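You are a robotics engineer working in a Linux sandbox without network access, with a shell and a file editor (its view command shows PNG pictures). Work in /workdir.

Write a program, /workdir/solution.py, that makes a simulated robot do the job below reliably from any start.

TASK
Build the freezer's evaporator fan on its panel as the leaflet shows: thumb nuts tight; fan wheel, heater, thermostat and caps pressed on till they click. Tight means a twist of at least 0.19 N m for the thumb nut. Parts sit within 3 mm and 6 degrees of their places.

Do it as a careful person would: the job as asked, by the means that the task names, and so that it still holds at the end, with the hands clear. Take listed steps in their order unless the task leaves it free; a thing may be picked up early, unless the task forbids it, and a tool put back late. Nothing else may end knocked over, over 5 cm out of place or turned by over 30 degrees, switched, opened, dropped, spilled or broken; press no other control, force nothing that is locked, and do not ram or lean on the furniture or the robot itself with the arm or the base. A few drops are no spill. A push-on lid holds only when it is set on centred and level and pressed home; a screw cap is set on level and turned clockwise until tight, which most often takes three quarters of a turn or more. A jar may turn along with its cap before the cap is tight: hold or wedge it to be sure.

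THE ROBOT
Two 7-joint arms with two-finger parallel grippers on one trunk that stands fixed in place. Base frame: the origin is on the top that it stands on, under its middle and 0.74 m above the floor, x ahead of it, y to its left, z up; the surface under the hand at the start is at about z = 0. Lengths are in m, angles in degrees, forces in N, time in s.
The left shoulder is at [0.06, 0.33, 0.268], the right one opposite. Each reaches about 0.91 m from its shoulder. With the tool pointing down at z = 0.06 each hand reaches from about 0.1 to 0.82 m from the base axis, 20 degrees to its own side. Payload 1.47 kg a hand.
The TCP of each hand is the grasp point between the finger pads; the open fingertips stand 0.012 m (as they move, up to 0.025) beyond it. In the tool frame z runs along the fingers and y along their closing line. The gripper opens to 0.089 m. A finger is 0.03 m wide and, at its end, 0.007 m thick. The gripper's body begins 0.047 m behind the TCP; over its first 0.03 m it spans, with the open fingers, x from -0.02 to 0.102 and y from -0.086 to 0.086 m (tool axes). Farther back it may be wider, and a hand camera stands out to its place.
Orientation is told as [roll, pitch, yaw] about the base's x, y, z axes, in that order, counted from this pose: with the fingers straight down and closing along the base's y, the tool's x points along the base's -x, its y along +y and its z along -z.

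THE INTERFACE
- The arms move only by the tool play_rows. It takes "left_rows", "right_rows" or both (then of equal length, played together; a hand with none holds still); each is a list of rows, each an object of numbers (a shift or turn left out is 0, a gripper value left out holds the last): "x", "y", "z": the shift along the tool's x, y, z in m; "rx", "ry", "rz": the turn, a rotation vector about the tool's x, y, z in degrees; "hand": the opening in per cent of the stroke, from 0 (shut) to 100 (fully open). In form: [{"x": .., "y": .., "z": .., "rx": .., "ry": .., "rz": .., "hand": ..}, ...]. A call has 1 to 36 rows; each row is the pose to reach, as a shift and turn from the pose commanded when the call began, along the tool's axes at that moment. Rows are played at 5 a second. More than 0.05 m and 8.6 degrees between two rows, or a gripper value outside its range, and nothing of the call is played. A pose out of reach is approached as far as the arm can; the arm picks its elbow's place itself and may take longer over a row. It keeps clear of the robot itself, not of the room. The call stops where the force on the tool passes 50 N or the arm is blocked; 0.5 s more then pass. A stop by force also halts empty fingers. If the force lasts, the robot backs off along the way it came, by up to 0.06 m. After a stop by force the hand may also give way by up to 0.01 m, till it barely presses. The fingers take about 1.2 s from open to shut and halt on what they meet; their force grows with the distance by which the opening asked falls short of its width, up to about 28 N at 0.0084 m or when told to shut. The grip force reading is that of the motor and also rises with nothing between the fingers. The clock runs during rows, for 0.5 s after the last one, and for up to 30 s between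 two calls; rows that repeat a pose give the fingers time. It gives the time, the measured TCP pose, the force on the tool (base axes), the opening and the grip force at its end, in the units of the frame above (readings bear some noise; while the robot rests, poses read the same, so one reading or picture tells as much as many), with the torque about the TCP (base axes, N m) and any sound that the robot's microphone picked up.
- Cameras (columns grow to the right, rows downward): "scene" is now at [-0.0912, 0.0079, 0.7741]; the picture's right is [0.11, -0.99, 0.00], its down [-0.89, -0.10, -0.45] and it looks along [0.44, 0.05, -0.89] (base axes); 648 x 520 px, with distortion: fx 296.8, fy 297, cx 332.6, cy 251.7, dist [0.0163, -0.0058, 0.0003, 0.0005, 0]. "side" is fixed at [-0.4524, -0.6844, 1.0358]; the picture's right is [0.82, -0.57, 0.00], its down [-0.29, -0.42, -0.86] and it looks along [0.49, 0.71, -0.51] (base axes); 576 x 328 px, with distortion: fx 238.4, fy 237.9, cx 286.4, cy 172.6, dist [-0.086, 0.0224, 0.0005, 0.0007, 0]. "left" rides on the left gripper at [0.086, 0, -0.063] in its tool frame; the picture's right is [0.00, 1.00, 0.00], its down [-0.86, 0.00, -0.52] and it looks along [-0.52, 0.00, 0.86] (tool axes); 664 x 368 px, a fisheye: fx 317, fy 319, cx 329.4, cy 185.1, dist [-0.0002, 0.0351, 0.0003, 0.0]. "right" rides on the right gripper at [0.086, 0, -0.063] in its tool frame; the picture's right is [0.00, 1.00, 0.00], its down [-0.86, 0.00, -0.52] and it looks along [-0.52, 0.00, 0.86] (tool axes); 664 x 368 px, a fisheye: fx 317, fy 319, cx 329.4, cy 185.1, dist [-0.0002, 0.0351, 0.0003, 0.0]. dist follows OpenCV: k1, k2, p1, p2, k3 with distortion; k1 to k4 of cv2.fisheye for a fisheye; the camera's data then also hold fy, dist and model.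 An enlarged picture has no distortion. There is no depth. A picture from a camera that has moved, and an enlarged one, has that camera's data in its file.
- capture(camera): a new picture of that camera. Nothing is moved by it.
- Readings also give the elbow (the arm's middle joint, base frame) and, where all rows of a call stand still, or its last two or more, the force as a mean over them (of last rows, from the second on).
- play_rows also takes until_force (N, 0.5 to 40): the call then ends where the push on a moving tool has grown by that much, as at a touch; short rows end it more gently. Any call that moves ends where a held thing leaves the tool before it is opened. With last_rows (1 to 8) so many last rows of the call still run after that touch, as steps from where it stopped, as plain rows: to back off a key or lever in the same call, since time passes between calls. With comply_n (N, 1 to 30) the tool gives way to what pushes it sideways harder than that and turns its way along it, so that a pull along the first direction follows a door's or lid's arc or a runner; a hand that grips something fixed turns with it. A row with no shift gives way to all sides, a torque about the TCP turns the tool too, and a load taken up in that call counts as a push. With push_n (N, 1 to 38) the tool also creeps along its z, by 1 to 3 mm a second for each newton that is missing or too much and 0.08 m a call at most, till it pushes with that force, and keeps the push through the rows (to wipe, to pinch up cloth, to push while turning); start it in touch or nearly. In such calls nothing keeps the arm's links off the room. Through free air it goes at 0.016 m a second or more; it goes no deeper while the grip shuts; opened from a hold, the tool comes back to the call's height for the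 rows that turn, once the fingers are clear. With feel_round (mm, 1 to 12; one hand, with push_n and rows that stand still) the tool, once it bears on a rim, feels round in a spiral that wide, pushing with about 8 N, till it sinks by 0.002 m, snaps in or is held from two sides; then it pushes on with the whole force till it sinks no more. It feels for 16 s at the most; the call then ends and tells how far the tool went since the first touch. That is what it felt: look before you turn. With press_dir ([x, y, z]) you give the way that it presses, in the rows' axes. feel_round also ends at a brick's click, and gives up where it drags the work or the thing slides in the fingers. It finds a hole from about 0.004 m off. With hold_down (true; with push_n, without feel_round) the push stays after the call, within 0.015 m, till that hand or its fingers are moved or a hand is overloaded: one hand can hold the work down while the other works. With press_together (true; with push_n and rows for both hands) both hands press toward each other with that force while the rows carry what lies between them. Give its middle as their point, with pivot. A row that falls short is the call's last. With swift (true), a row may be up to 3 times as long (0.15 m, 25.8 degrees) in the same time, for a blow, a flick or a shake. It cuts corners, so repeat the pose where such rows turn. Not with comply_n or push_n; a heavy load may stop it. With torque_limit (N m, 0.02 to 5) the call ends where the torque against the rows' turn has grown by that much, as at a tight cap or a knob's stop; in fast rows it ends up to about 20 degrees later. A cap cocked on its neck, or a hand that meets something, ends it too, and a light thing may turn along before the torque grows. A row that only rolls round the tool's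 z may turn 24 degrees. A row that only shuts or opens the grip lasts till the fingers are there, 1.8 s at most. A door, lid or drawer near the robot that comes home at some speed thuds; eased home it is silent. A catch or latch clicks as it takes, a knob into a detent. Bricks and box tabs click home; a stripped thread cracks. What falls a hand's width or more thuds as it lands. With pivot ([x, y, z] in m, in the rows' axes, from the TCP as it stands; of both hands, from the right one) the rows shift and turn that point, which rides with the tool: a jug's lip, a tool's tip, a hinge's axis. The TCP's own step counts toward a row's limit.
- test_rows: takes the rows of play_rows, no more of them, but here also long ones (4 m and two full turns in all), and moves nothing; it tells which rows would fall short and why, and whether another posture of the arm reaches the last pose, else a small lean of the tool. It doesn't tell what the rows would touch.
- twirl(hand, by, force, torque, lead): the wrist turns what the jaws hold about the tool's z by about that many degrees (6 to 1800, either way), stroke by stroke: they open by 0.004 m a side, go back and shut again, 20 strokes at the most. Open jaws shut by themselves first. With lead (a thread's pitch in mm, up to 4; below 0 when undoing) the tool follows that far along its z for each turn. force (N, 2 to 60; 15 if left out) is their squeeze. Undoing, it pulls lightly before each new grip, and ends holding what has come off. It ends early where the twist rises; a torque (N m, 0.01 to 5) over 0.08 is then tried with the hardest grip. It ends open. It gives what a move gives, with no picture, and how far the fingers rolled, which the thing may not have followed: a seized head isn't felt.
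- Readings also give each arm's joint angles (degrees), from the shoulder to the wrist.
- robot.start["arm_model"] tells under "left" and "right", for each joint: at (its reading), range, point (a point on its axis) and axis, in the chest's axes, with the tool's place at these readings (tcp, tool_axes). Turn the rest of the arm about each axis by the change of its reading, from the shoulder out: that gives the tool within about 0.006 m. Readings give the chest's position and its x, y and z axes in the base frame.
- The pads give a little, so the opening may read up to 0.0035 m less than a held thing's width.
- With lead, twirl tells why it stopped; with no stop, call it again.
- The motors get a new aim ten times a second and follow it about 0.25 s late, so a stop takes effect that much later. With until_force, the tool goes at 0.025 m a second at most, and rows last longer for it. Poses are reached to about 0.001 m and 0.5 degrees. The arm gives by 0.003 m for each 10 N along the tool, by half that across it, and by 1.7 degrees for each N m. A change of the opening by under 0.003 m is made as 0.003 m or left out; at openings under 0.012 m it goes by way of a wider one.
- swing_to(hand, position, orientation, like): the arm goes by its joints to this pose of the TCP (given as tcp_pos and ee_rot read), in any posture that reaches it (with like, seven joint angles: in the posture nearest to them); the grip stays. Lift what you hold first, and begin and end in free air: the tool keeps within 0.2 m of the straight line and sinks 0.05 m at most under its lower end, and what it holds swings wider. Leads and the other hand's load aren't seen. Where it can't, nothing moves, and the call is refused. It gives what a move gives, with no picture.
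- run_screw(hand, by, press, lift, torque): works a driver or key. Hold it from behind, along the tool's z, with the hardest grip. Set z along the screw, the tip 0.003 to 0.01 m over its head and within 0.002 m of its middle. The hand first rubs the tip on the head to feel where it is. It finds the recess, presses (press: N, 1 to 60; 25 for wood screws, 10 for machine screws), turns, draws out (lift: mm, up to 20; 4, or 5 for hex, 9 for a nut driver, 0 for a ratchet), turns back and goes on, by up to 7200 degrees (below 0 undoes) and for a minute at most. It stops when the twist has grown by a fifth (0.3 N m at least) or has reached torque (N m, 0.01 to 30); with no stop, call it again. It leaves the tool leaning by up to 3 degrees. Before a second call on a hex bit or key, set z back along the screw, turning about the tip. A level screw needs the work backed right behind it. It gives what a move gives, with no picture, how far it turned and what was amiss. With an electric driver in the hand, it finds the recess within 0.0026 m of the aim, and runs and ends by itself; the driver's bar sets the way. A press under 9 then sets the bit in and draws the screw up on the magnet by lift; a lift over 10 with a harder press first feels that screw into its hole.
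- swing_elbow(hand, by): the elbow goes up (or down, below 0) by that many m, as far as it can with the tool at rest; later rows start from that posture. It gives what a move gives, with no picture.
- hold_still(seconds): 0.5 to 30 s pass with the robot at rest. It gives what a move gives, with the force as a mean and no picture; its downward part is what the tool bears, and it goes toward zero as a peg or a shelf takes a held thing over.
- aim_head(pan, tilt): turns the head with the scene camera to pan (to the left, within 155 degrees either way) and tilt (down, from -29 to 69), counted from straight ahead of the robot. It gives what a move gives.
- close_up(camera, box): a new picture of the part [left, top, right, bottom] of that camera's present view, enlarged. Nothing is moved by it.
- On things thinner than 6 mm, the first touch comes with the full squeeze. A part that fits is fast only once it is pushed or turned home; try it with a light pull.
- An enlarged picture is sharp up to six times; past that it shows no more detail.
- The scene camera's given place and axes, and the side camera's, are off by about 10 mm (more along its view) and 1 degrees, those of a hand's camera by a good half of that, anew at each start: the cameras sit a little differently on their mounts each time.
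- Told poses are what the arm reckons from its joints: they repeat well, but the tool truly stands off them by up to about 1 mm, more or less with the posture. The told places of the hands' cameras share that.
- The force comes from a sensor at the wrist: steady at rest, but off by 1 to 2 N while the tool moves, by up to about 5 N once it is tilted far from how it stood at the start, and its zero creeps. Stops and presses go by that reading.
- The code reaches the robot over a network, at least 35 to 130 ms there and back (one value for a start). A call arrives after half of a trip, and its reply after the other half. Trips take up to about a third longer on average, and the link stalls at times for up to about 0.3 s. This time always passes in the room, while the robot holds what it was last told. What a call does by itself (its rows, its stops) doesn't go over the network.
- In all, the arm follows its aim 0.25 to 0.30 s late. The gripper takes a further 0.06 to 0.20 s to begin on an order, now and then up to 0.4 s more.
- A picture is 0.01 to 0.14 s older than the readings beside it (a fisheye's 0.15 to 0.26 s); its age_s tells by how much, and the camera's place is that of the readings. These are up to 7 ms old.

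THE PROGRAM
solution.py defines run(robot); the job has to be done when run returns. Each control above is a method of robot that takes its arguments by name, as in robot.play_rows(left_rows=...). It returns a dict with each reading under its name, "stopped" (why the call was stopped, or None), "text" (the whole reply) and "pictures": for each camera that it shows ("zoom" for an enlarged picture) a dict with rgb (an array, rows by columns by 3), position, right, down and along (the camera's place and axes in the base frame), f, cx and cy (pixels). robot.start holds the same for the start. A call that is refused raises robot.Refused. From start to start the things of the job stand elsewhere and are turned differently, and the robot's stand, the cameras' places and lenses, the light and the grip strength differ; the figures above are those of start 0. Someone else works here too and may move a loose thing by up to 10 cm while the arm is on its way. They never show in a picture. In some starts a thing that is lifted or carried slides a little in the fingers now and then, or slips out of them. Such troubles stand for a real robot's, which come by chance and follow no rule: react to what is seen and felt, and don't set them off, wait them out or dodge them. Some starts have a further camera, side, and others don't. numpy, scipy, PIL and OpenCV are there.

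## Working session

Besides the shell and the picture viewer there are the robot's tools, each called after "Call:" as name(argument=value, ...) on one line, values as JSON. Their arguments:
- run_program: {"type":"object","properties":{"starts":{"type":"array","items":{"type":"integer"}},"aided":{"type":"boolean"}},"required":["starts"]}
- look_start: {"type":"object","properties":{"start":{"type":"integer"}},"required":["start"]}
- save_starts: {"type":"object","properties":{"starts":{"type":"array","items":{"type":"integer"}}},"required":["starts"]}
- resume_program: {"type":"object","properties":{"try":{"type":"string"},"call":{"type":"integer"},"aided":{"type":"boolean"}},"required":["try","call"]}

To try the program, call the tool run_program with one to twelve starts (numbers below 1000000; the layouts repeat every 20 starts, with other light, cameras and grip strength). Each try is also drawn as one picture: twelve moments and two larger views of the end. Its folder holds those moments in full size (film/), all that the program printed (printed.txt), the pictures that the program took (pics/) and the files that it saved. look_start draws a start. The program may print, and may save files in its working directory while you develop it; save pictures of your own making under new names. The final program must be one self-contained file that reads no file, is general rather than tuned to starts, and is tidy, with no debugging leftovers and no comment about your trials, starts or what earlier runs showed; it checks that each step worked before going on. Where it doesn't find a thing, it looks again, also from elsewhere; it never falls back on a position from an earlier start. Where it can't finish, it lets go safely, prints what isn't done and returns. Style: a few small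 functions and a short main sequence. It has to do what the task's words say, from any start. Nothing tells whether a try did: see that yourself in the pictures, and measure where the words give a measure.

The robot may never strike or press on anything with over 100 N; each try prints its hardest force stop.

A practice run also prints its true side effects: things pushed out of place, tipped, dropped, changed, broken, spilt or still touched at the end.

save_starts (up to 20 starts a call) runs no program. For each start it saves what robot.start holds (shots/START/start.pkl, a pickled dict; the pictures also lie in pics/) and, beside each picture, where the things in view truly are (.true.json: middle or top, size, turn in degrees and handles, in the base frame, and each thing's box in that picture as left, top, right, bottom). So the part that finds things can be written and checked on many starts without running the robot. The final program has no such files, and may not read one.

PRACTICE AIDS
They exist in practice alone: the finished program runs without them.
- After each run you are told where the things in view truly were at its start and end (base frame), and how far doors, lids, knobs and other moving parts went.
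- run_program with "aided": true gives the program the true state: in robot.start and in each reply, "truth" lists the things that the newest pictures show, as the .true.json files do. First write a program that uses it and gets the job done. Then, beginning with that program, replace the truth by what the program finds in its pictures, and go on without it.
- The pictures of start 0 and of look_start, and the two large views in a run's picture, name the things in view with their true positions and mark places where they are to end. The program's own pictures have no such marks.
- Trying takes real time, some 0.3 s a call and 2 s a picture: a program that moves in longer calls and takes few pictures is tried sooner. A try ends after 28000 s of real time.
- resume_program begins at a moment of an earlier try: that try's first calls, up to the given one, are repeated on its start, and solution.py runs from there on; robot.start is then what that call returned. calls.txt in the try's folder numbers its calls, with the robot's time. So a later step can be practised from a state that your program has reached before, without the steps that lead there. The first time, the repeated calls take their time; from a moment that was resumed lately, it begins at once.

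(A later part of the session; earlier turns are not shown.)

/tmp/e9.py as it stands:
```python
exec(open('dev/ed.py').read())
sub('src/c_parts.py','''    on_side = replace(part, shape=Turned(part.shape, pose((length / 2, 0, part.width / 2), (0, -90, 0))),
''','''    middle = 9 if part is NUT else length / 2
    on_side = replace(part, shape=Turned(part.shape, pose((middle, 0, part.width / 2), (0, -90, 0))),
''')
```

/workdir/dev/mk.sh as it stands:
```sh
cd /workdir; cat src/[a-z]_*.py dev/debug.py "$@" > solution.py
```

View /workdir/viz/a.png

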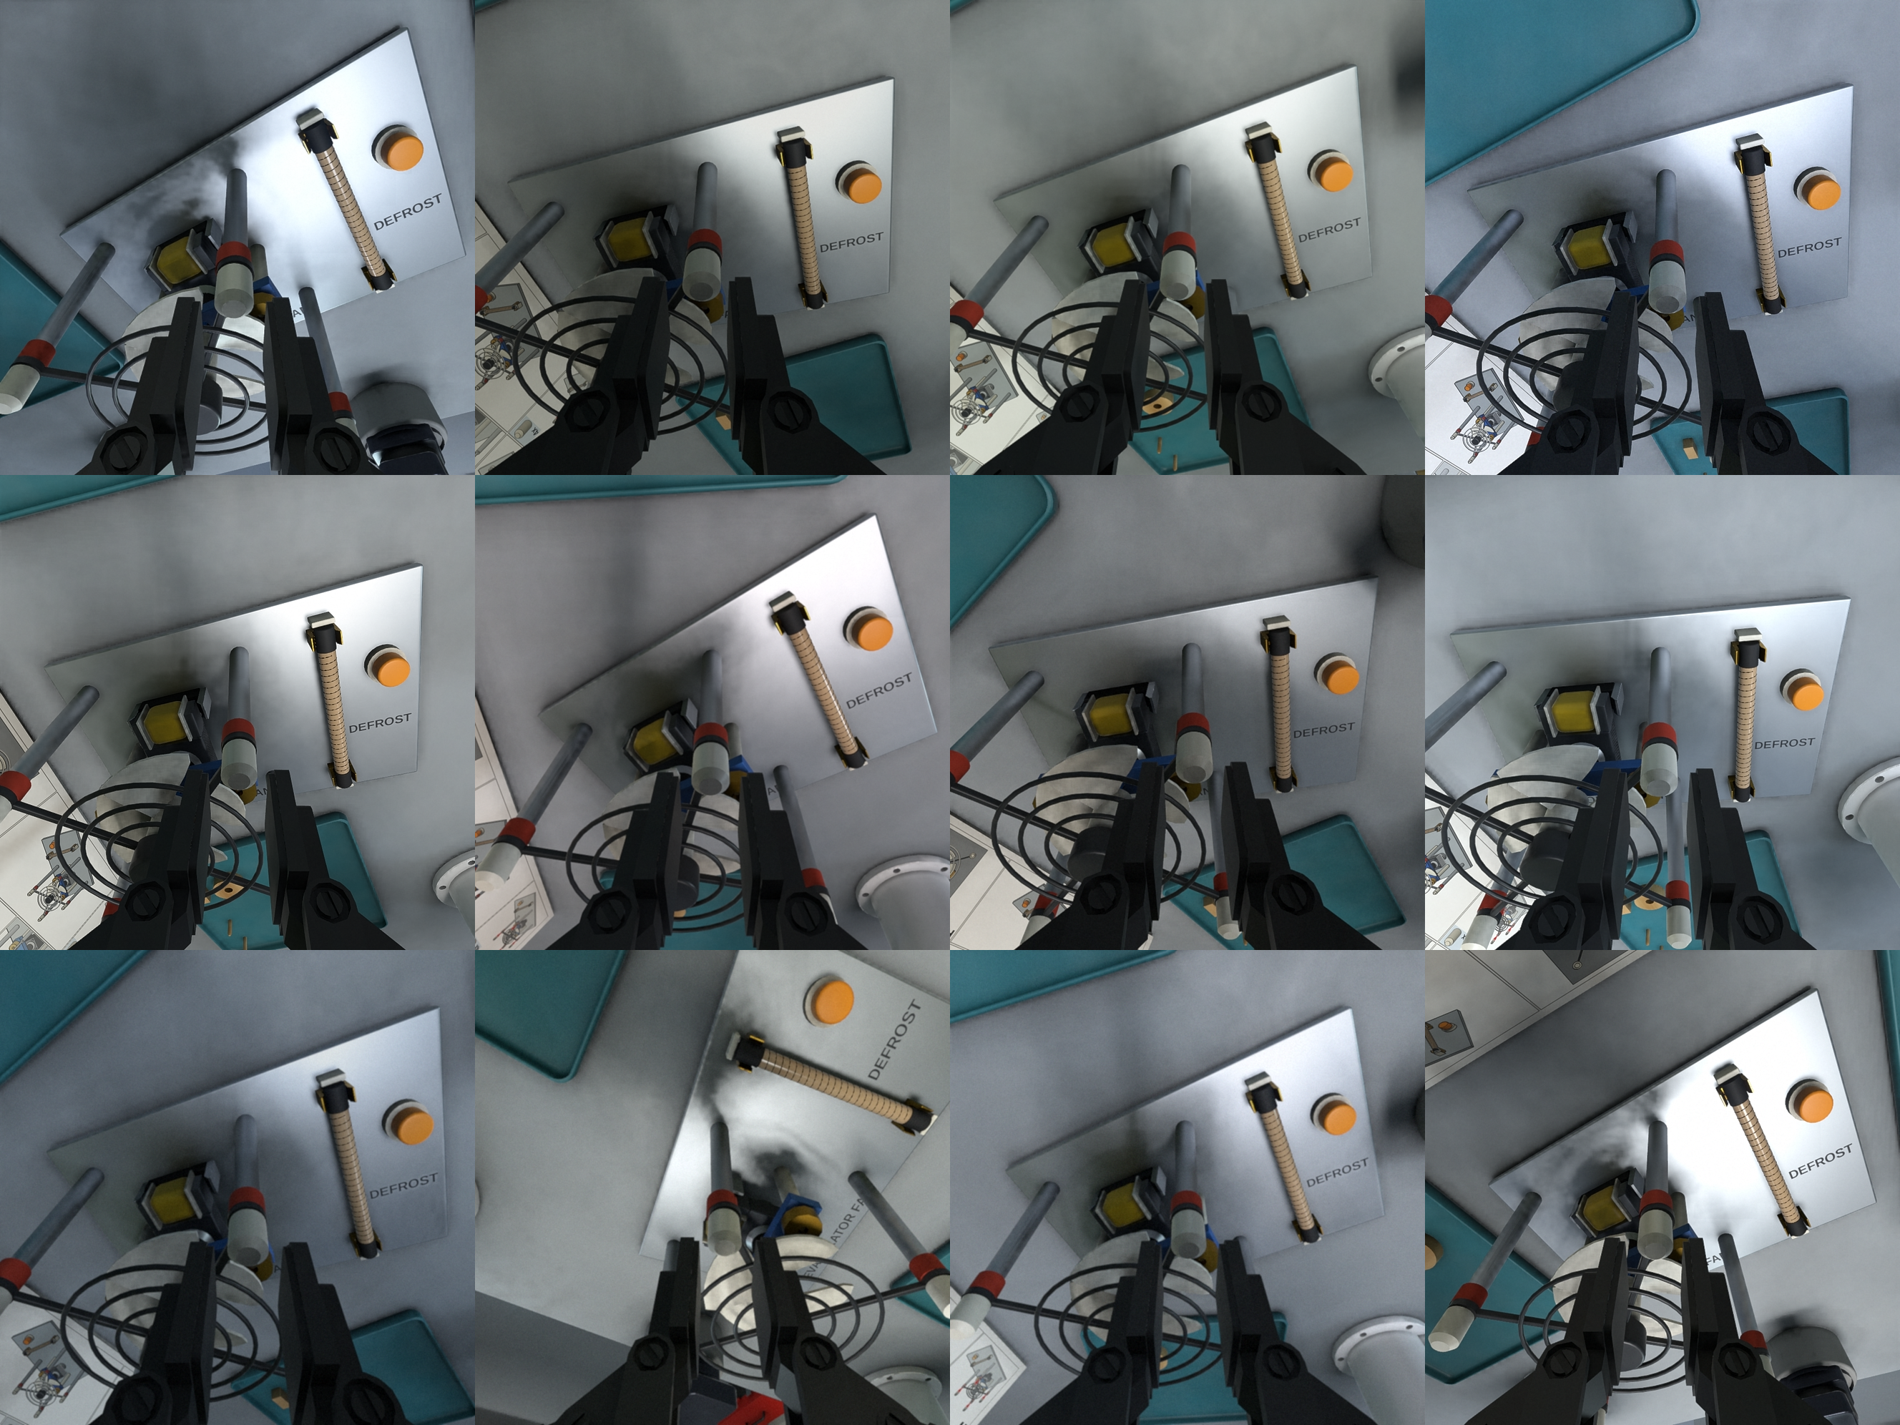

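```bash
cd /workdir && cat dev/debug.py | head -90; head -5 runs/041_start72/calls.txt; cat runs/041_start72/pics/798_zoom.json; grep -c "in the way" runs/0[34]*/printed.txt | grep -v ":0"; grep -c "can't get" runs/0[34]*/printed.txt | grep -v ":0"
```

```text
# ================================================================ development hooks
import re, pickle, base64, zlib, os
np.set_printoptions(precision=2, suppress=True, linewidth=220)
DBG = {"n": 0, "calls": 0, "pics": True, "last": None, "items": [], "t": 0}
_LOG = open("log.txt", "w", buffering=1)
def say(*a): print(f"[{DBG['calls']} {DBG['t']:.0f}s]", *a, file=_LOG)
def _name(shape):
    for k, v in globals().items():
        if v is shape or (isinstance(v, Part) and v.shape is shape): return k
    return "?"
def _flush():
    v = DBG["last"]
    if v is None or not DBG["pics"]: return
    im = np.ascontiguousarray(v.rgb[..., ::-1].astype(np.uint8)); raw = im.copy()
    for shape, T, others, share in DBG["items"]:
        P, px, n = v.edges(shape, T, 5 * apart(v.camera, T) / v.lens[0, 0], others)
        if not len(P): continue
        off, st = v.nearest_edges(px, n, 2.5)
        for p, o, t in zip(px, off, st):
            cv2.circle(im, tuple(np.round(p * 16).astype(int)), 14, ((0, 255, 0) if share > .45 else (255, 200, 0)) if t > 0 and abs(o) < 1.3 else (0, 0, 255), -1, cv2.LINE_AA, 4)
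    cv2.putText(im, v.tag, (5, 18), 0, .6, (0, 255, 255), 2)
    cv2.imwrite(f"v{v.tag}.jpg", im, [1, 88])
    pickle.dump(dict(png=cv2.imencode(".jpg", raw, [1, 97])[1], lens=v.lens, camera=v.camera, tool=v.tool, gap=v.gap, state=v.state), open(f"v{v.tag}.pkl", "wb"))
    DBG["last"], DBG["items"] = None, []
_look, _fit = Hand.look, fit
def look(self, *a, **k):
    _flush(); v = _look(self, *a, **k); DBG["n"] += 1
    v.tag, v.tool, v.gap, v.state = f"{DBG['calls']:04d}", self.pose, self.gap, dump_state(); DBG["last"] = v; return v
Hand.look = look
def fit(views, shape, start, slack, reach=3.0, others=(), frame=None, give=0.01):
    f = _fit(views, shape, start, slack, reach, others, frame, give)
    if views[-1] is DBG["last"]:
        DBG["items"] = [i for i in DBG["items"] if not (apart(i[1], f.pose) < 12 and (i[0] is shape or i[0] is PANEL))] + [(shape, f.pose, list(others), f.share)]
    if DBG.get("fits", True) and shape is PANEL_DETAILS:
        (_name(shape) in ("PANEL_DETAILS",) or apart(views[-1].camera, start) < 215) and say("   fit", _name(shape), f"{f.share:.2f}/{f.count}", as_vector(f.pose), "d", np.r_[f.pose[:3, 3] - start[:3, 3], as_vector(f.pose @ inverse(start))[3:]])
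    return f
_fit_part = fit_part
def fit_part(views, part, starts, *a, **k):
    f = DBG['lastfit'] = _fit_part(views, part, starts, *a, **k); start = starts[len(starts) // 2 if len(starts) > 20 else 0]
    if views[-1] is DBG["last"]: DBG["items"] = [i for i in DBG["items"] if not (apart(i[1], f.pose) < 15 and i[0] is part.shape)] + [(part.shape, f.pose, list(a[2]), f.share)]
    if DBG.get("fits", True) and apart(views[-1].camera, start) < 215:
        say("   fit", part.name + "~" * (_name(part.shape) == "?"), f"{f.share:.2f}/{f.count}", as_vector(f.pose), "d", np.r_[f.pose[:3, 3] - start[:3, 3], as_vector(f.pose @ inverse(start))[3:]])
    return f
def _pack(v):
    if isinstance(v, Fit): return ("FIT", list(v))
    if isinstance(v, Part):
        if _name(v.shape) != "?": return ("PART", _name(v.shape))
        return ("VARIANT", ("NUT" if v.name == NUT.name else _name(v.shape.shape), int(v.shape.T[2, 2] < -.5), dict(centre=v.centre, width=v.width, shifts=v.shifts, turns=v.turns, tips=v.tips, lean=v.lean)))
    if isinstance(v, Thing): return ("THING", _pack(vars(v)))
    if isinstance(v, Step): return ("STEP", [i for i, s in enumerate(STEPS) if s is v][0])
    if isinstance(v, list): return [_pack(x) for x in v]
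    if isinstance(v, dict): return {k: _pack(x) for k, x in v.items() if k not in ("robot", "reply", "other")}
    return v
def _unpack(v):
    if isinstance(v, tuple) and len(v) == 2 and isinstance(v[0], str) and v[0] == "VARIANT": return replace(toppled(globals()[v[1][0]])[v[1][1]], **v[1][2])
    if isinstance(v, tuple) and len(v) == 2 and isinstance(v[0], str):
        return Fit(*v[1][:3]) if v[0] == "FIT" else globals()[v[1]] if v[0] == "PART" else STEPS[v[1]] if v[0] == "STEP" else Thing(**{k: x for k, x in _unpack(v[1]).items() if k != 'tries'})
    if isinstance(v, list): return [_unpack(x) for x in v]
    if isinstance(v, dict): return {k: _unpack(x) for k, x in v.items()}
    return v
def dump_state():
    if "bench" not in DBG: return None
    return dict(bench=_pack(vars(DBG["bench"])), hands=[_pack(vars(h)) for h in DBG["hands"]], calls=DBG["calls"], done=len(DBG["bench"].done))
def load_state(s, b, hs):
    vars(b).update(_unpack(s["bench"]))
    for h, d in zip(hs, s["hands"]): vars(h).update(_unpack(d))
    DBG["calls"] = s["calls"]
def keep(name): pickle.dump(dump_state(), open(f"s_{name}.pkl", "wb"))
STATE = None
_hinit, _binit = Hand.__init__, Bench.__init__
def hinit(self, *a):
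    _hinit(self, *a); DBG.setdefault("hands", []).append(self)
def binit(self, *a):
    _binit(self, *a); DBG["bench"] = self
Hand.__init__, Bench.__init__ = hinit, binit
class Spy:
    def __init__(s, r): s.r, s.start, s.Refused = r, r.start, r.Refused
    def __getattr__(s, k):
        f = getattr(s.r, k)
        def g(**a):
            DBG["calls"] += 1
            try: r = f(**a)
            except s.r.Refused as e:
                say("REFUSED", k, {x: y for x, y in a.items() if "rows" not in x and x != "like"}, str(e)[:200]); raise
            DBG["t"] = r.get("time", DBG["t"])
            h = a.get("hand") or ("left" if "left_rows" in a else "right")
            extra = [l.split("; the commanded")[0].replace("the force on the tool changed by as much as was asked", "TOUCH") for l in r["text"].split("\n") if not re.match(r"(time|left_|right_|chest|head|left joints|right joints)", l)]
            if k == "test_rows":
1 4.7 s swing_to
2 11.1 s swing_to
3 11.4 s close_up
4 14.9 s swing_to
5 15.2 s close_up
{"position": [0.4346, -0.0125, 0.2499], "right": [-0.4648, -0.8854, -0.0059], "down": [-0.7609, 0.396, 0.514], "along": [-0.4527, 0.2434, -0.8578], "f": 448.1, "cx": 332.7, "cy": 334.3, "age_s": 0.187}runs/041_start72/printed.txt:1
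runs/041_start76/printed.txt:1
runs/032_start3/printed.txt:1
runs/033_start5/printed.txt:2
runs/034_start24/printed.txt:1
runs/034_start25/printed.txt:1
runs/036_start41/printed.txt:1
runs/037_start41/printed.txt:3
runs/041_start79/printed.txt:1
```

```bash
cd /workdir && cp solution.py dev/final_v8.py && sh dev/mk.sh dev/e9.py && cat dev/lg.sh
```

```text
#!/bin/sh
# lg.sh run from to : compact log between call numbers
awk -v a=$2 -v b=$3 '{n=substr($1,2)+0; if(n>=a&&n<=b) print}' /workdir/runs/$1/log.txt | sed 's/  */ /g; s/play_rows //; s/ [0-9]*s\]/]/; s/\[ /[/g; s/{.until_force.: \([0-9]*\)}/uf\1/; s/stopped in row \([0-9]*\) ([a-z]* hand):/r\1/; s/PANEL_DETAILS/P/; s/left //; s/right //' | cut -c1-${4:-150}
```

Call:
run_program(starts=[72,76,79])

```text
start 72: the program ran to its end; ended at 1396 s after 726 calls; force stops 0; side effects: none; picture: runs/042_start72/film.png
truly, at the start (base frame, m): fan panel middle [0.295, 0.033, 0.073], turned -87.0 degrees; motor bush middle [0.367, 0.449, 0.011], turned -88.0 degrees; motor bush middle [0.369, 0.391, 0.011], turned -88.0 degrees; fan motor middle [0.405, 0.307, 0.053], turned -88.0 degrees; long spacer middle [0.427, 0.453, 0.032], turned -88.0 degrees; long spacer middle [0.428, 0.398, 0.032], turned -88.0 degrees; motor strap middle [0.26, 0.328, 0.009], turned -88.0 degrees; fan guard middle [0.426, -0.24, 0.012], turned -90.0 degrees; red grommet middle [0.298, -0.38, 0.01], turned -107.0 degrees; red grommet middle [0.346, -0.336, 0.01], turned 57.0 degrees; red grommet middle [0.248, -0.289, 0.01], turned -69.0 degrees; red grommet middle [0.252, -0.345, 0.01], turned -35.0 degrees; thumb nut middle [0.309, 0.445, 0.011], turned -88.0 degrees; thumb nut middle [0.253, 0.443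, 0.011], turned -88.0 degrees; evaporator fan wheel middle [0.27, -0.214, 0.019], turned -90.0 degrees; push cap middle [0.314, 0.36, 0.014], turned -88.0 degrees
truly, at the end (base frame, m): fan panel middle [0.295, 0.033, 0.073], turned -87.0 degrees; motor bush middle [0.293, 0.089, 0.061], turned -106.0 degrees; motor bush middle [0.293, 0.088, 0.019], turned 167.0 degrees; fan motor middle [0.307, 0.089, 0.063], turned -87.0 degrees; long spacer middle [0.295, 0.042, 0.04], turned -87.0 degrees; long spacer middle [0.29, 0.134, 0.04], turned -146.0 degrees; motor strap middle [0.293, 0.088, 0.073], turned 93.0 degrees; fan guard middle [0.293, 0.087, 0.136], turned 3.0 degrees; red grommet middle [0.232, 0.021, 0.122], turned 121.0 degrees; red grommet middle [0.359, 0.027, 0.122], turned -9.0 degrees; thumb nut middle [0.29, 0.134, 0.084], turned -161.0 degrees; thumb nut middle [0.295, 0.042, 0.084], turned -27.0 degrees; evaporator fan wheel middle [0.293, 0.089, 0.108], turned -87.0 degrees; push cap middle [0.353, 0.155, 0.142], turned -117.0 degrees; push cap middle [0.232, 0.021, 0.142], turned -142.0 degrees; push cap middle [0.359, 0.027, 0.142], turned -36.0 degrees
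[725] The fan is built.

start 76: the program ran to its end; ended at 2046 s after 1103 calls; force stops 0; side effects: none; picture: runs/042_start76/film.png
truly, at the start (base frame, m): fan panel middle [0.314, 0.035, 0.073], turned -177.0 degrees; motor bush middle [0.334, 0.409, 0.011], turned -77.0 degrees; motor bush middle [0.346, 0.352, 0.011], turned -77.0 degrees; fan motor middle [0.398, 0.277, 0.053], turned -77.0 degrees; long spacer middle [0.392, 0.424, 0.032], turned -77.0 degrees; long spacer middle [0.404, 0.37, 0.032], turned -77.0 degrees; motor strap middle [0.252, 0.27, 0.009], turned -77.0 degrees; fan guard middle [0.426, -0.24, 0.012], turned -90.0 degrees; red grommet middle [0.415, -0.335, 0.01], turned 175.0 degrees; red grommet middle [0.357, -0.346, 0.01], turned 57.0 degrees; red grommet middle [0.299, -0.375, 0.01], turned 116.0 degrees; red grommet middle [0.25, -0.349, 0.01], turned 30.0 degrees; thumb nut middle [0.278, 0.393, 0.011], turned -77.0 degrees; thumb nut middle [0.223, 0.381, 0.011], turned -77.0 degrees; evaporator fan wheel middle [0.27, -0.214, 0.019], turned -90.0 degrees; push cap middle [0.299, 0.311, 0.014], turned -77.0 degrees
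truly, at the end (base frame, m): fan panel middle [0.364, 0.04, 0.073], turned -175.0 degrees; motor bush middle [0.42, 0.045, 0.061], turned 158.0 degrees; motor bush middle [0.42, 0.045, 0.019], turned -114.0 degrees; fan motor middle [0.421, 0.031, 0.063], turned -175.0 degrees; long spacer middle [0.373, 0.04, 0.04], turned 176.0 degrees; long spacer middle [0.465, 0.047, 0.04], turned -72.0 degrees; motor strap middle [0.419, 0.044, 0.073], turned -175.0 degrees; fan guard middle [0.419, 0.044, 0.136], turned -85.0 degrees; red grommet middle [0.478, 0.113, 0.122], turned -140.0 degrees; red grommet middle [0.361, -0.025, 0.122], turned -39.0 degrees; red grommet middle [0.35, 0.103, 0.122], turned -53.0 degrees; red grommet middle [0.488, -0.015, 0.122], turned 162.0 degrees; thumb nut middle [0.465, 0.048, 0.084], turned 98.0 degrees; thumb nut middle [0.373, 0.04, 0.084], turned 113.0 degrees; evaporator fan wheel middle [0.42, 0.045, 0.108], turned -85.0 degrees; push cap middle [0.35, 0.103, 0.142], turned -80.0 degrees
[48] spacer: the part slipped out of the fingers
[152] spacer: the part does not go on
[265] spacer: the part does not go on
[276] spacer: the arm can't get there
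[377] spacer: the part does not go on
[1102] The fan is built.

start 79: the program ran to its end; ended at 1719 s after 846 calls; force stops 0; side effects: none; picture: runs/042_start79/film.png
truly, at the start (base frame, m): fan panel middle [0.276, 0.163, 0.073], turned 169.0 degrees; motor bush middle [0.332, 0.557, 0.011], turned -85.0 degrees; motor bush middle [0.337, 0.5, 0.011], turned -85.0 degrees; fan motor middle [0.378, 0.418, 0.053], turned -85.0 degrees; long spacer middle [0.392, 0.564, 0.032], turned -85.0 degrees; long spacer middle [0.397, 0.51, 0.032], turned -85.0 degrees; motor strap middle [0.233, 0.43, 0.009], turned -85.0 degrees; fan guard middle [0.426, -0.14, 0.012], turned -90.0 degrees; red grommet middle [0.314, -0.232, 0.01], turned -27.0 degrees; red grommet middle [0.307, -0.272, 0.01], turned -16.0 degrees; red grommet middle [0.241, -0.197, 0.01], turned -5.0 degrees; red grommet middle [0.372, -0.029, 0.006], turned 93.0 degrees; thumb nut middle [0.275, 0.549, 0.011], turned -85.0 degrees; thumb nut middle [0.219, 0.545, 0.011], turned -85.0 degrees; evaporator fan wheel middle [0.27, -0.114, 0.019], turned -90.0 degrees; push cap middle [0.285, 0.465, 0.014], turned -85.0 degrees
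truly, at the end (base frame, m): fan panel middle [0.268, 0.173, 0.073], turned 166.0 degrees; motor bush middle [0.321, 0.159, 0.061], turned 150.0 degrees; motor bush middle [0.321, 0.16, 0.019], turned 177.0 degrees; fan motor middle [0.318, 0.146, 0.063], turned 166.0 degrees; long spacer middle [0.276, 0.172, 0.04], turned 166.0 degrees; long spacer middle [0.365, 0.149, 0.04], turned 163.0 degrees; motor strap middle [0.321, 0.16, 0.073], turned 166.0 degrees; fan guard middle [0.321, 0.155, 0.153], turned -102.0 degrees; red grommet middle [0.399, 0.206, 0.122], turned 83.0 degrees; red grommet middle [0.367, 0.083, 0.122], turned -111.0 degrees; red grommet middle [0.275, 0.238, 0.122], turned 33.0 degrees; red grommet middle [0.243, 0.113, 0.122], turned 68.0 degrees; thumb nut middle [0.276, 0.171, 0.084], turned -82.0 degrees; thumb nut middle [0.365, 0.149, 0.084], turned -127.0 degrees; evaporator fan wheel middle [0.321, 0.16, 0.108], turned -14.0 degrees; push cap middle [0.284, 0.465, 0.014], turned -85.0 degrees
[80] spacer: the part slipped out of the fingers
[90] spacer: the fingers did not get to the part
[246] thumb nut: the part slipped out of the fingers
[303] thumb nut: the part lies otherwise than it seemed
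[347] thumb nut: the arm can't get there
[527] thermostat: the arm can't get there
[573] thermostat: the part sits askew
[586] thermostat: the part is held fast
[783] guard: the part slipped out of the fingers
[793] guard: the part is not on its seat
[845] Stopped: no guard was found. Not put on: guard, cap, cap, cap, cap
```

```bash
cd /workdir && sh dev/lg.sh 042_start76 28 125 170 | grep -v "close_up" | head -150
```

```text
[28] [404.4 368.5 244.9] [-0.2, -0.2, 149.9] F [-0.2, -0.2, 0.0] gap 23.2 
[29] [403.9 368.4 101.3] [0.1, -0.1, 150.0] F [0.0, 0.1, 0.3] gap 23.2 
[30] fit spacer 0.98/234 [404.17 369.68 4.3 -0.16 0.02 0. ] d [-0.02 0.76 0.33 -0.15 0.02 0. ]
[31] uf6 [404. 370. 61.1] [0.0, -0.1, 150.0] F [0.2, 0.2, -0.1] gap 23.2 
[32] [404. 370. 61.1] [0.0, -0.1, 150.0] F [0.2, 0.2, 0.0] gap 14.1 
[33] fit spacer 0.92/156 [404.06 369.69 4.27 -0.21 -0.13 0. ] d [-0.11 0.01 -0.03 -0.05 -0.15 0. ]
[34] uf9 [403.7 369.8 81. ] [0.0, 0.0, 150.0] F [0.1, -0.2, -0.2] gap 14.1 
[35] [404. 369.6 245. ] [0.1, 0.0, 150.0] F [0.1, 0.0, -0.2] gap 14.1 
[36] swing_to [414.7 40.5 245. ] [0.1, -0.3, 143.4] F [0.1, 0.0, -0.5] gap 14.1 [37 -3 2 117 0 66 2]
[37] CROWD 6
[38] fit spacer 0.93/166 [414.47 40.23 188.07 -0.21 0.08 -6.6 ] d [-0.03 0. -0.1 -0.02 -0.02 0. ]
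[39] fit P 0.85/730 [368.21 36.91 0.05 -0.13 -0.31 -176.65] d [0.16 -0.12 0.26 -0.06 -0.04 0.04]
[40] [414.6 40.4 173. ] [0.1, -0.3, 143.4] F [-0.1, -0.1, -0.2] gap 14.1 
[41] fit spacer 0.95/166 [414.41 40.2 116.04 -0.15 0. -6.6 ] d [0.04 0.08 -0.03 0.05 -0.08 0. ]
[42] fit P 0.84/789 [368.28 37.06 0.23 -0.13 -0.32 -176.64] d [0.07 0.15 0.18 -0. -0. 0.01]
[43] uf6 [415. 40.2 150.5] [0.1, -0.3, 143.5] F [0.0, -0.1, 0.2] gap 14.1 
[44] fit spacer 0.94/169 [414.83 39.94 93.64 -0.15 0.05 -6.5 ] d [0.03 -0.07 0.11 0. 0.04 -0. ]
[45] fit P 0.86/759 [368.41 37.1 -0.1 -0.13 -0.33 -176.54] d [0.13 0.04 -0.33 -0.01 -0. 0.1 ]
[46] uf6 [414.8 40.4 146.7] [0.1, -0.3, 143.5] F [-0.1, -0.3, 0.0] gap 14.1 
[47] uf6 [414.6 40.6 141.2] [0.1, -0.3, 143.5] F [-0.2, -0.1, 0.0] gap 14.1 
[48] uf6 [415.1 40.5 105.7] [0.1, -0.3, 143.5] F [-0.1, -0.1, 0.5] gap 5.7 r16 the held thing left the tool
[48] PRINT spacer: the part slipped out of the fingers
[49] [415. 40.1 246.1] [0.1, -0.1, 143.4] F [-0.3, 0.2, 0.2] gap 0.0 r5 the held thing left the tool
[50] SEEN spacer lean 0 period 0 0.73@[464. 46. 4.] 0.67@[360. -27. 11.] 0.68@[351. 100. 11.]
[50] SEEN spacer lean -30 period 180 0.60@[441. 125. 11.]
[51] swing_to [392. 422.8 244.5] [0.0, 0.1, -165.0] F [0.0, -0.3, -0.1] gap 0.0 [-15 -25 0 138 0 67 -1]
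[52] CROWD 0
[54] [392.3 422.3 245.6] [0.0, 0.1, -165.1] F [0.1, -0.2, -0.1] gap 22.8 
[55] [392. 423. 100.6] [-0.1, 0.0, -165.1] F [-0.1, 0.0, 0.2] gap 22.8 
[56] fit spacer 0.96/235 [392.8 423.64 4.57 -0.16 -0.05 -0. ] d [0.49 0.5 1. -0.15 -0.06 -0. ]
[56] fit spacer 0.96/235 [392.8 423.65 4.57 -0.16 -0.05 -0. ] d [0.49 0.51 0.57 -0.16 -0.05 -0. ]
[56] fit spacer 0.33/230 [380.79 420.88 7.21 -0.03 -0.01 -0. ] d [3.48 0.74 3.21 -0.03 -0.01 -0. ]
[56] fit spacer 0.43/182 [385.24 436.59 3.92 -0.11 -0.03 -0. ] d [1.93 -0.05 -0.08 -0.11 -0.03 -0. ]
[56] fit spacer 0.13/67 [358.35 440.67 4.19 0. -0. 0. ] d [-0.97 1.03 0.19 0. -0. 0. ]
[56] SEEN spacer lean 0 period 0 0.96@[393. 424. 5.]
[56] fit spacer~ 0.45/223 [373.7 420.46 4.13 -0. 0.01 9.37] d [0.89 0.32 0.13 -0. 0.01 -2.41]
[56] fit spacer~ 0.45/223 [374.08 420.5 3.04 0.23 -2.82 9.41] d [0.38 0.04 -1.08 0.47 -2.8 0.04]
[56] fit spacer~ 0.50/203 [372.25 420.18 1.86 0.46 -5.52 9.38] d [-1.45 -0.28 -2.27 0.91 -5.47 0.02]
[56] fit spacer~ 0.51/202 [371.96 420.15 1.11 0.53 -6.41 9.38] d [-0.29 -0.03 -0.74 0.14 -0.88 -0. ]
[56] fit spacer~ 0.14/174 [369.78 419.84 4.7 0. -0. 97.51] d [-3.03 -0.3 0.7 0. -0. -4.28]
[56] fit spacer~ 0.15/174 [369.83 420.06 4.84 1.1 -0.92 96.43] d [0.05 0.22 0.15 1.25 0.2 -1.07]
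[56] fit spacer~ 0.11/174 [369.99 422.02 5.1 -3.66 3.48 98.66] d [0.21 2.18 0.4 -4.43 -0.4 1.21]
[56] fit spacer~ 0.16/174 [369.94 420.07 4.93 1.09 -0.88 96.54] d [0.15 0.23 0.23 1.22 0.22 -0.96]
[56] fit spacer~ 0.35/149 [345.44 456.68 4.87 0. -0. 12.31] d [-0.37 -0.96 0.87 0. -0. 0.52]
[56] fit spacer~ 0.33/149 [345.83 456.43 6.39 0.27 -1.72 11.93] d [0.39 -0.25 1.52 0.45 -1.68 -0.37]
[56] fit spacer~ 0.21/152 [343.97 456.38 4.01 -0.02 0.16 8.04] d [-1.47 -0.29 -0.85 -0.04 0.16 -4.26]
[56] fit spacer~ 0.35/153 [346.91 456.68 6.33 0.29 -1.94 11.9 ] d [1.46 -0. 1.47 0.5 -1.89 -0.4 ]
[56] fit spacer~ 0.05/132 [346.1 455.48 4. 0. -0. 103.21] d [0.29 -2.16 0. 0. 0. 1.42]
[56] fit spacer~ 0.04/132 [346.15 455.27 3.92 -0.88 0.7 103.78] d [0.05 -0.22 -0.08 -0.96 -0.22 0.58]
[56] fit spacer~ 0.43/140 [346.85 451.49 3.91 0.52 -0.38 100.39] d [0.75 -4. -0.09 0.54 0.15 -2.82]
[56] fit spacer~ 0.45/140 [346.68 451.46 4.12 0.66 -0.55 100.61] d [-0.16 -0.03 0.21 0.19 -0.01 0.22]
[56] fit spacer~ 0.43/187 [368.95 461.84 4.83 -0. 0. 12.42] d [0.64 -0.31 0.83 -0. 0. 0.63]
[56] fit spacer~ 0.43/187 [369.28 461.54 6.53 -0.04 1.19 12.69] d [0.33 -0.3 1.7 -0.17 1.18 0.27]
[56] fit spacer~ 0.33/181 [373.53 458.31 17.71 1.42 3.61 13.15] d [4.58 -3.53 12.88 1.02 3.74 0.74]
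[56] fit spacer~ 0.41/186 [369.42 461.56 6.6 -0.01 0.92 12.62] d [0.47 -0.28 1.77 -0.11 0.91 0.21]
[56] fit spacer~ 0.00/147 [368.31 462.14 4. -0. -0. 101.79] d [0. 0. 0. -0. -0. 0.]
[56] fit spacer~ 0.00/151 [368.31 462.14 4. -0. -0. 101.79] d [0. 0. 0. 0. -0. 0.]
[56] fit spacer~ 0.06/139 [370.06 468.43 1.43 -1.22 1.9 103.26] d [1.75 6.29 -2.57 -1.95 0.22 1.49]
[56] fit spacer~ 0.12/136 [369.72 470.41 1.68 5.29 -3.04 100.62] d [-0.33 1.98 0.25 6.91 1.74 -2.61]
[56] fit spacer~ 0.40/182 [362.38 460.36 4.99 0. 0. 12.38] d [0.07 -0.28 0.99 -0. 0. 0.59]
[56] fit spacer~ 0.40/179 [363.51 460.23 6.71 0.16 -0.63 12.25] d [1.13 -0.12 1.72 0.22 -0.61 -0.13]
[56] fit spacer~ 0.31/166 [369. 456.48 22.17 1.94 3.31 13.06] d [6.62 -3.88 17.18 1.57 3.5 0.69]
[56] fit spacer~ 0.40/179 [363.48 460.25 6.6 0.17 -0.79 12.21] d [1.1 -0.11 1.61 0.25 -0.76 -0.16]
[56] fit spacer~ 0.00/151 [362.31 460.64 4. 0. 0. 101.79] d [0. 0. 0. 0. 0. 0.]
[56] fit spacer~ 0.00/151 [362.31 460.64 4. 0. 0. 101.79] d [0. 0. 0. 0. 0. 0.]
[56] fit spacer~ 0.00/151 [362.31 460.64 4. 0. 0. 101.79] d [0. 0. 0. 0. 0. 0.]
[56] fit spacer~ 0.00/151 [362.31 460.64 4. 0. 0. 101.79] d [0. 0. 0. 0. 0. 0.]
[56] fit spacer~ 0.35/157 [353.24 458.42 4.66 0. -0. 12.33] d [-0.07 -0.72 0.66 0. -0. 0.55]
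[56] fit spacer~ 0.41/156 [354.04 458.18 6.61 0.26 -1.39 12.04] d [0.8 -0.24 1.95 0.4 -1.35 -0.29]
[56] fit spacer~ 0.25/162 [354.5 455.82 8.49 1.46 -3.79 11.73] d [0.46 -2.36 1.88 1.45 -2.25 -0.29]
[56] fit spacer~ 0.42/156 [354.34 458.22 6.73 0.29 -1.7 11.97] d [0.3 0.04 0.12 0.07 -0.3 -0.07]
[56] fit spacer~ 0.00/148 [353.31 459.14 4. 0. 0. 101.79] d [0. 0. 0. 0. 0. 0.]
[56] fit spacer~ 0.00/148 [353.31 459.14 4. 0. 0. 101.79] d [0. 0. 0. 0. 0. 0.]
[56] fit spacer~ 0.01/144 [354.54 461.4 2.17 -0.24 0.68 102.03] d [1.23 2.26 -1.83 -0.59 0.21 0.25]
[56] fit spacer~ 0.00/148 [353.31 459.14 4. 0. 0. 101.79] d [0. 0. 0. 0. 0. 0.]
[56] fit spacer~ 0.43/173 [382.62 464.8 5.03 -0. 0. 12.43] d [-0.69 -0.34 1.03 -0. 0. 0.65]
[56] fit spacer~ 0.45/173 [383.22 464.48 7.14 0.19 -0.72 12.28] d [0.6 -0.32 2.11 0.26 -0.69 -0.15]
[56] fit spacer~ 0.30/183 [383.35 462.53 11.59 0.69 0.57 14.85] d [0.73 -2.27 6.56 0.63 0.64 2.41]
[56] fit spacer~ 0.45/172 [383.62 464.58 7.09 0.11 -0.01 12.44] d [1. -0.22 2.06 0.11 -0. 0. ]
[56] fit spacer~ 0.05/158 [384.98 463.7 3.81 0. -0. 103.69] d [1.66 -1.44 -0.19 0. 0. 1.91]
[56] fit spacer~ 0.03/158 [385.12 463.95 3.65 1.57 -1.19 105.06] d [0.15 0.25 -0.16 1.65 0.43 1.37]
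[56] fit spacer~ 0.42/171 [386.51 457.93 3.33 -0.2 0.3 99.36] d [1.53 -5.77 -0.48 -0.32 0.02 -4.33]
[56] fit spacer~ 0.41/171 [386.49 457.94 3.34 -0.19 0.28 99.41] d [-0.02 0.01 0.02 0.02 0. 0.05]
[56] SEEN spacer lean -30 period 180 0.50@[372. 420. 2.]
[57] uf6 [392.6 423.4 61.5] [-0.1, 0.1, -165.0] F [-0.1, -0.2, 0.0] gap 22.8 
[58] [392.7 423.4 61.6] [-0.1, 0.1, -165.0] F [-0.1, -0.1, 0.2] gap 14.1 
[59] fit spacer 0.79/156 [392.55 423.25 4.33 0.06 -0.23 0. ] d [-0.25 -0.4 -0.24 0.22 -0.17 0. ]
[60] uf9 [393.5 423.5 81.5] [-0.1, 0.1, -165.1] F [0.0, -0.1, -0.1] gap 14.1 
[61] [392.7 423.6 245. ] [0.3, 0.0, -165.1] F [0.1, -0.2, -0.4] gap 14.1 
[62] swing_to [415.1 40.6 244.9] [0.1, -0.2, 138.4] F [0.1, -0.4, 0.0] gap 14.1 [41 -3 -2 117 0 66 -2]
[63] CROWD 5
[64] fit spacer 0.88/168 [414.57 40.64 187.66 -0.17 0.07 -56.6 ] d [0.04 -0.05 0.03 -0.01 -0.05 0. ]
[65] fit P 0.05/786 [368.04 37.51 -2.25 0.09 -0.16 -175.54] d [0.56 -0.66 0.54 -0.06 -0.05 0.22]
[65] fit P 0.74/799 [418.74 41.42 0.02 -0.08 -0.31 -175.77] d [0.06 -0.08 0.25 -0.04 -0.02 0.02]
[66] [465. 45.3 173.4] [0.1, -0.3, 139.3] F [0.2, -0.3, -0.2] gap 13.3 
[67] fit spacer 0.94/165 [464.4 45.38 116.29 -0.12 0.17 -55.7 ] d [0.01 -0.02 0.13 0.02 -0.01 -0. ]
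[68] fit P 0.80/778 [419.15 42.03 0.05 -0.02 -0.32 -175.79] d [0.41 0.61 0.03 0. -0.04 -0.02]
[69] uf6 [465. 45.5 150.3] [0.1, 0.1, 139.4] F [-0.1, 0.0, -0.3] gap 13.3 
[70] fit spacer 0.95/164 [464.71 45.31 93.2 -0.21 -0.25 -55.6 ] d [0. -0.01 0.01 -0. -0.01 0. ]
[71] fit P 0.82/738 [419.42 41.86 -0.07 -0.03 -0.39 -175.69] d [0.28 -0.18 -0.12 -0.05 0. 0.1 ]
[72] uf6 [464.8 45.5 147.1] [0.1, 0.0, 139.4] F [0.2, -0.5, -0.1] gap 13.3 
[73] uf6 [465.3 45.3 141.4] [0.1, 0.0, 139.4] F [0.1, -0.6, -0.4] gap 13.3 
[74] uf6 [465.8 45.4 125.7] [0.1, 0.0, 139.4] F [-0.1, -0.2, 0.7] gap 13.3 r9 TOUCH
[75] [465.1 45.8 148.8] [0.1, 0.1, 139.4] F [-0.1, -0.4, -0.1] gap 13.3 
[76] fit spacer 0.96/164 [464.77 45.64 91.7 -0.21 -0.17 -55.6 ] d [-0.04 0.03 0. 0.04 0.06 -0. ]
[77] fit P 0.81/738 [419.28 41.92 -0.01 -0.02 -0.39 -175.7 ] d [-0.14 0.06 0.06 0. -0. -0. ]
[78] uf6 [465.2 46.1 146.7] [0.1, 0.0, 139.4] F [-0.1, -0.2, -0.2] gap 13.3 
[79] uf6 [465.4 46. 141.3] [0.1, 0.0, 139.4] F [-0.1, 0.0, 0.0] gap 13.3 
[80] uf6 [465.7 46. 125.5] [0.1, 0.1, 139.4] F [0.0, -0.3, 0.6] gap 13.3 r9 TOUCH
[81] [465.2 46.3 149.7] [0.1, 0.1, 139.4] F [0.1, -0.1, -0.4] gap 13.3 
[82] fit spacer 0.96/164 [464.87 46.14 92.6 -0.2 -0.18 -55.6 ] d [0. 0. -0. 0. -0.01 0. ]
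[83] fit P 0.80/735 [419.44 41.85 0.15 -0.04 -0.38 -175.7 ] d [0.16 -0.07 0.15 0. 0.01 -0. ]
[84] uf6 [464.3 45.7 147.5] [0.1, 0.0, 139.4] F [0.0, -0.3, -0.3] gap 13.3 
[85] uf6 [464.8 45.5 141.9] [0.1, 0.1, 139.4] F [0.1, -0.4, -0.1] gap 13.3 
[86] uf6 [464.9 46. 125.5] [0.1, 0.1, 139.4] F [0.2, -0.1, 0.4] gap 13.3 r9 TOUCH
[87] [464.2 45.7 149.7] [0.1, -0.3, 138.9] F [0.0, -0.1, -0.6] gap 13.3 
[88] fit spacer 0.94/164 [463.56 45.82 92.58 -0.1 0.2 -56.1 ] d [-0. 0.01 -0.02 -0.01 -0.03 0. ]
[89] fit P 0.81/741 [419.18 42.12 0.16 -0.07 -0.31 -175.68] d [-0.26 0.27 0.01 0.05 0.02 0.01]
[90] uf6 [466.4 45.4 146.9] [0.1, -0.3, 138.9] F [-0.2, -0.1, -0.3] gap 13.3 
[91] uf6 [466. 45.8 141.4] [0.1, -0.3, 138.9] F [0.0, -0.4, -0.2] gap 13.3 
[92] uf6 [466.4 45.3 125.5] [0.1, -0.3, 138.9] F [0.1, -0.1, 0.6] gap 13.3 r9 TOUCH
[93] [465.2 46.8 149.5] [0.5, 0.1, 139.4] F [-0.1, 0.1, -0.4] gap 13.3 
[94] fit spacer 0.93/164 [464.62 46.34 92.39 -0.61 -0.11 -55.6 ] d [0.01 -0.01 0.01 -0. 0.01 -0. ]
[95] fit P 0.78/734 [418.61 42.42 0.34 -0.21 -0.06 -175.71] d [-0.57 0.29 0.18 0.16 0.1 -0.02]
[96] uf6 [464.2 45.5 146.8] [0.1, -0.3, 139.4] F [-0.1, -0.2, -0.2] gap 13.3 
[97] uf6 [464.8 46.1 142.3] [0.0, 0.0, 139.4] F [2.4, -1.0, 0.5] gap 13.3 
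[98] uf6 [464.5 45.6 129.6] [-0.1, 0.0, 139.4] F [0.8, -0.2, 0.6] gap 13.3 r8 TOUCH
[99] [464.3 45.5 149.9] [0.4, -0.4, 139.4] F [0.2, -0.1, -0.3] gap 13.3 
[100] fit spacer 0.93/165 [463.42 45.45 92.79 -0.35 0.34 -55.6 ] d [0.02 0.01 -0. 0.02 -0.05 0. ]
[101] fit P 0.80/754 [419.43 42.02 0.49 0.01 -0.29 -175.69] d [0.83 -0.4 0.15 -0.14 -0.15 0.02]
[102] uf6 [466.4 47.3 146.9] [0.4, 0.0, 139.4] F [0.1, -0.3, -0.1] gap 13.3 
[103] uf6 [466.1 46.8 141.5] [0.4, 0.0, 139.4] F [-0.1, -0.2, -0.3] gap 13.3 
[104] uf6 [466. 46.6 125.7] [0.4, 0.0, 139.4] F [-0.1, -0.4, 0.4] gap 13.3 r10 TOUCH
[105] [466.1 46.6 149.8] [0.4, 0.0, 139.4] F [0.0, -0.3, -0.4] gap 13.3 
[106] fit spacer 0.95/164 [465.51 46.3 92.67 -0.47 -0.06 -55.6 ] d [-0.02 0.01 -0.02 -0.02 0.02 -0. ]
[107] fit P 0.80/728 [419.25 41.99 0.3 -0.09 -0.32 -175.68] d [-0.19 -0.02 -0.19 -0.02 0.06 0.02]
[108] uf6 [465.9 45.3 146.9] [0.4, 0.0, 139.4] F [-0.2, -0.2, -0.2] gap 13.3 
[109] uf6 [466.1 45.7 141.8] [0.4, 0.0, 139.4] F [0.2, -0.2, -0.2] gap 13.3 
[110] uf6 [466.2 45.5 129.6] [0.4, 0.0, 139.4] F [-0.4, 0.1, 0.2] gap 13.3 r7 TOUCH
[111] [465.6 44.9 150.1] [-0.1, 0.0, 139.3] F [-0.2, -0.1, -0.3] gap 13.3 
[112] fit spacer 0.97/164 [465.34 44.97 93. 0.05 -0.14 -55.7 ] d [0.01 -0.01 0.03 0.03 0.03 0. ]
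[113] fit P 0.81/730 [419.45 41.71 0.51 0.01 -0.43 -175.77] d [0.21 -0.28 0.21 -0.07 -0.07 -0.1 ]
[114] uf6 [464.8 45.9 147.4] [-0.1, -0.1, 139.4] F [-0.2, 0.0, -0.2] gap 13.3 
[115] uf6 [465. 45.4 141.7] [-0.1, -0.1, 139.4] F [0.1, -0.4, -0.5] gap 13.3 
[116] uf6 [465.1 45.6 125.6] [-0.1, -0.1, 139.4] F [-0.1, -0.1, 0.6] gap 13.3 r10 TOUCH
[117] [464.7 46.8 150. ] [0.3, 0.1, 138.9] F [0.2, 0.0, -0.4] gap 13.3 
[118] fit spacer 0.93/164 [464.27 46.49 92.9 -0.39 -0.19 -56.1 ] d [0.02 -0.02 -0. -0.04 -0.03 0. ]
[119] fit P 0.80/736 [419.35 41.89 0.2 -0.02 -0.25 -175.68] d [-0.11 0.17 -0.31 0.11 0.02 0.1 ]
[120] uf6 [463.8 46.4 146.7] [0.4, 0.1, 138.9] F [0.0, -0.3, -0.2] gap 13.3 
[121] uf6 [464.4 46.4 142.9] [0.1, 0.4, 138.9] F [3.0, -0.3, 0.5] gap 13.3 
```

```bash
cd /workdir && sh dev/lg.sh 042_start79 755 810 190 | grep -v "close_up" | head -120
```

```text
[755] fit grommet 0.95/292 [242.59 114.1 172.7 -0.29 0.12 -24.7 ] d [-0.06 -0.09 0.12 0. 0.01 -0. ]
[756] fit P 0.76/406 [320.25 160.39 -0.4 0.11 -0.04 165.46] d [-1.12 0.66 -0.35 0.13 0.13 -0.02]
[757] uf6 [244.3 118.9 176. ] [-0.3, 0.2, 65.2] F [-0.8, -0.2, 0.5] gap 15.0 
[758] fit grommet 0.97/293 [242.08 114.19 149.82 -0.32 0.12 -24.7 ] d [-0.01 -0.01 0.02 -0.02 0. 0. ]
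[759] fit P 0.76/374 [320.41 160.28 -0.24 0.15 -0.13 165.47] d [0.17 -0.11 0.16 0.06 0.02 0.01]
[760] uf6 [244.7 118.5 172.7] [-0.1, -0.2, 65.2] F [-0.8, -0.1, 0.4] gap 15.0 
[761] uf6 [244.3 118.7 166.7] [-0.1, -0.2, 65.2] F [-0.8, -0.4, 0.3] gap 15.7 
[762] uf6 [244.4 118.5 145.1] [-0.1, -0.2, 65.2] F [-0.5, 0.1, 0.1] gap 16.1 
[763] uf6 [244.6 118.3 141.9] [-0.1, -0.2, 65.2] F [-2.1, 1.3, 4.2] gap 16.1 
[764] fit grommet 0.94/177 [242.41 113.89 115.88 -0.03 0.12 -24.7 ] d [0.03 0.1 0.2 -0.16 -0.07 0. ]
[764] HEIGHT grommet 0.08
[765] [244.5 118.4 141.8] [-0.1, -0.2, 65.2] F [-0.8, -0.3, 0.4] gap 21.7 
[766] [244.7 118.4 165.4] [-0.1, -0.2, 65.2] F [-0.5, 0.1, 0.1] gap 21.7 
[767] fit P 0.72/423 [321. 160.13 -0. 0.05 0. 165.48] d [0.59 -0.14 0.24 -0.1 -0.05 0. ]
[768] fit grommet 0.98/249 [242.61 114. 115.94 -0.03 0.09 -24.52] d [-0.46 -0.22 -0.1 -0.02 0.06 0. ]
[768] SEATED grommet [-0.32 -0.39 -0.1 -0.04 0.04 0. ] tool [0.39 0.32 0.1 ]
[769] [244.3 118.4 245.1] [-0.1, -0.2, 65.2] F [-0.8, -0.2, 0.2] gap 21.7 
[769] ===== 15 guard
[770] swing_to [240. 520.1 300.2] [0.3, -0.1, -179.9] F [-0.6, -0.3, -0.3] gap 21.7 [-48 -43 1 141 1 82 -47]
[771] swing_to [426.5 -141.9 245.3] [-0.2, 0.0, -150.5] F [0.2, 1.3, -0.5] gap 21.7 [27 -12 0 126 0 65 -2]
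[772] CROWD 0
[774] [426.4 -141.8 245.3] [-0.2, 0.0, -150.5] F [0.2, 1.2, -0.4] gap 38.5 
[775] [427.4 -140.3 76.8] [-0.2, 0.0, -150.5] F [0.0, 1.6, -0.4] gap 38.5 
[776] fit guard 0.65/1213 [426.58 -139.64 4.46 0.09 0.04 -0.69] d [-0.73 -0.16 -0.77 0.02 0. 0.04]
[777] uf6 [426.5 -140.2 36.5] [-0.2, 0.0, -150.5] F [-0.2, 1.4, -0.3] gap 38.5 
[778] [426.5 -140.3 36.6] [-0.2, 0.0, -150.6] F [-0.2, 1.2, -0.2] gap 30.8 
[780] fit guard 0.66/1505 [426.62 -140.15 4.71 0.02 -0.12 -0.66] d [0.04 -0.52 0.25 -0.07 -0.16 0.03]
[781] uf9 [426.4 -140.4 56.3] [-0.2, 0.0, -150.5] F [0.1, 1.3, -1.2] gap 30.8 
[782] [426.7 -140.3 245.5] [-0.2, 0.0, -150.5] F [-0.1, 1.3, -1.3] gap 30.8 
[783] swing_to [320.4 160.1 246.4] [-0.3, -0.1, -164.2] F [0.0, 1.2, -0.5] gap 0.0 [60 16 3 94 0 70 46] stopped (right hand): the held thing the tool
[783] PRINT guard: the part slipped out of the fingers
[785] swing_to [239.8 -520.3 299.9] [-0.1, 0.0, 180.0] F [0.1, 1.2, -0.4] gap 0.0 [-48 -44 1 141 1 82 -47]
[786] [240.1 520.1 300.1] [-0.1, -0.1, -179.9] F [-0.5, -0.3, 0.0] gap 38.8 
[787] swing_to [320.7 159.9 244.8] [-0.1, -0.1, 165.6] F [-1.0, -0.4, 0.2] gap 38.8 [32 -32 0 144 0 69 18]
[788] CROWD 0
[789] fit P 0.58/416 [319.96 160.37 -0.87 0.19 -0.18 165.45] d [0.46 -0.21 1.05 -0.07 -0.31 -0.09]
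[790] [320.5 159.4 200.8] [-0.1, -0.1, 165.6] F [-0.9, 0.0, 0.1] gap 38.8 
[791] uf5 [320.5 159.7 185. ] [0.0, 0.0, 165.6] F [-1.1, -0.3, 0.3] gap 38.8 
[792] fit P 0.62/311 [320.49 160.12 -0.08 -0.17 -0.08 165.49] d [0.53 -0.25 0.8 -0.1 -0.24 0.04]
[793] fit guard 0.21/1120 [319.98 159.65 134.78 -1.11 -1.76 164.8 ] d [-0.22 -0.39 5.56 1.07 -0.78 -0.67]
[793] fit guard 0.38/1098 [320.43 157.66 144.92 -0.16 -0.16 166.35] d [0.22 -2.38 15.7 0.05 0.01 0.87]
[793] SEATED guard none
[793] PRINT guard: the part is not on its seat
[794] [319.8 159.3 245.2] [0.0, 0.0, 165.6] F [-1.1, -0.5, 0.0] gap 38.8 
[796] swing_to [329.3 329.8 245.1] [0.1, 0.1, 90.0] F [-0.9, 0.0, 0.3] gap 38.8 [2 -42 -1 149 -1 72 -89]
[798] swing_to [330.3 460.5 244.8] [0.1, 0.3, 90.1] F [-0.9, 0.0, 0.2] gap 38.8 [-24 -35 -2 145 -1 70 -115]
[800] swing_to [329.6 199.4 244.8] [0.1, 0.0, 90.0] F [-0.9, -0.2, 0.1] gap 38.8 [26 -35 0 145 0 70 -64]
[802] swing_to [420.2 330.1 244.8] [0.2, 0.0, -179.8] F [-0.7, -0.2, 0.3] gap 38.8 [0 -22 0 136 0 66 0]
[804] swing_to [299.6 419.9 244.8] [0.2, -0.2, -90.1] F [-1.1, -0.3, 0.1] gap 38.8 [-21 -45 0 151 0 74 69]
[806] swing_to [239.7 520.3 300.1] [0.2, 0.2, -179.9] F [-0.9, -0.2, 0.0] gap 38.8 [-48 -44 1 141 1 82 -47]
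[807] swing_to [330.2 -229.9 245.2] [-0.2, -0.2, -90.0] F [0.1, 1.2, -0.1] gap 0.0 [20 -37 0 147 0 71 -70]
[809] swing_to [330.2 -111. 244.8] [-0.2, 0.0, -90.2] F [0.1, 1.4, -0.2] gap 0.0 [38 -24 1 138 0 67 -51]
```

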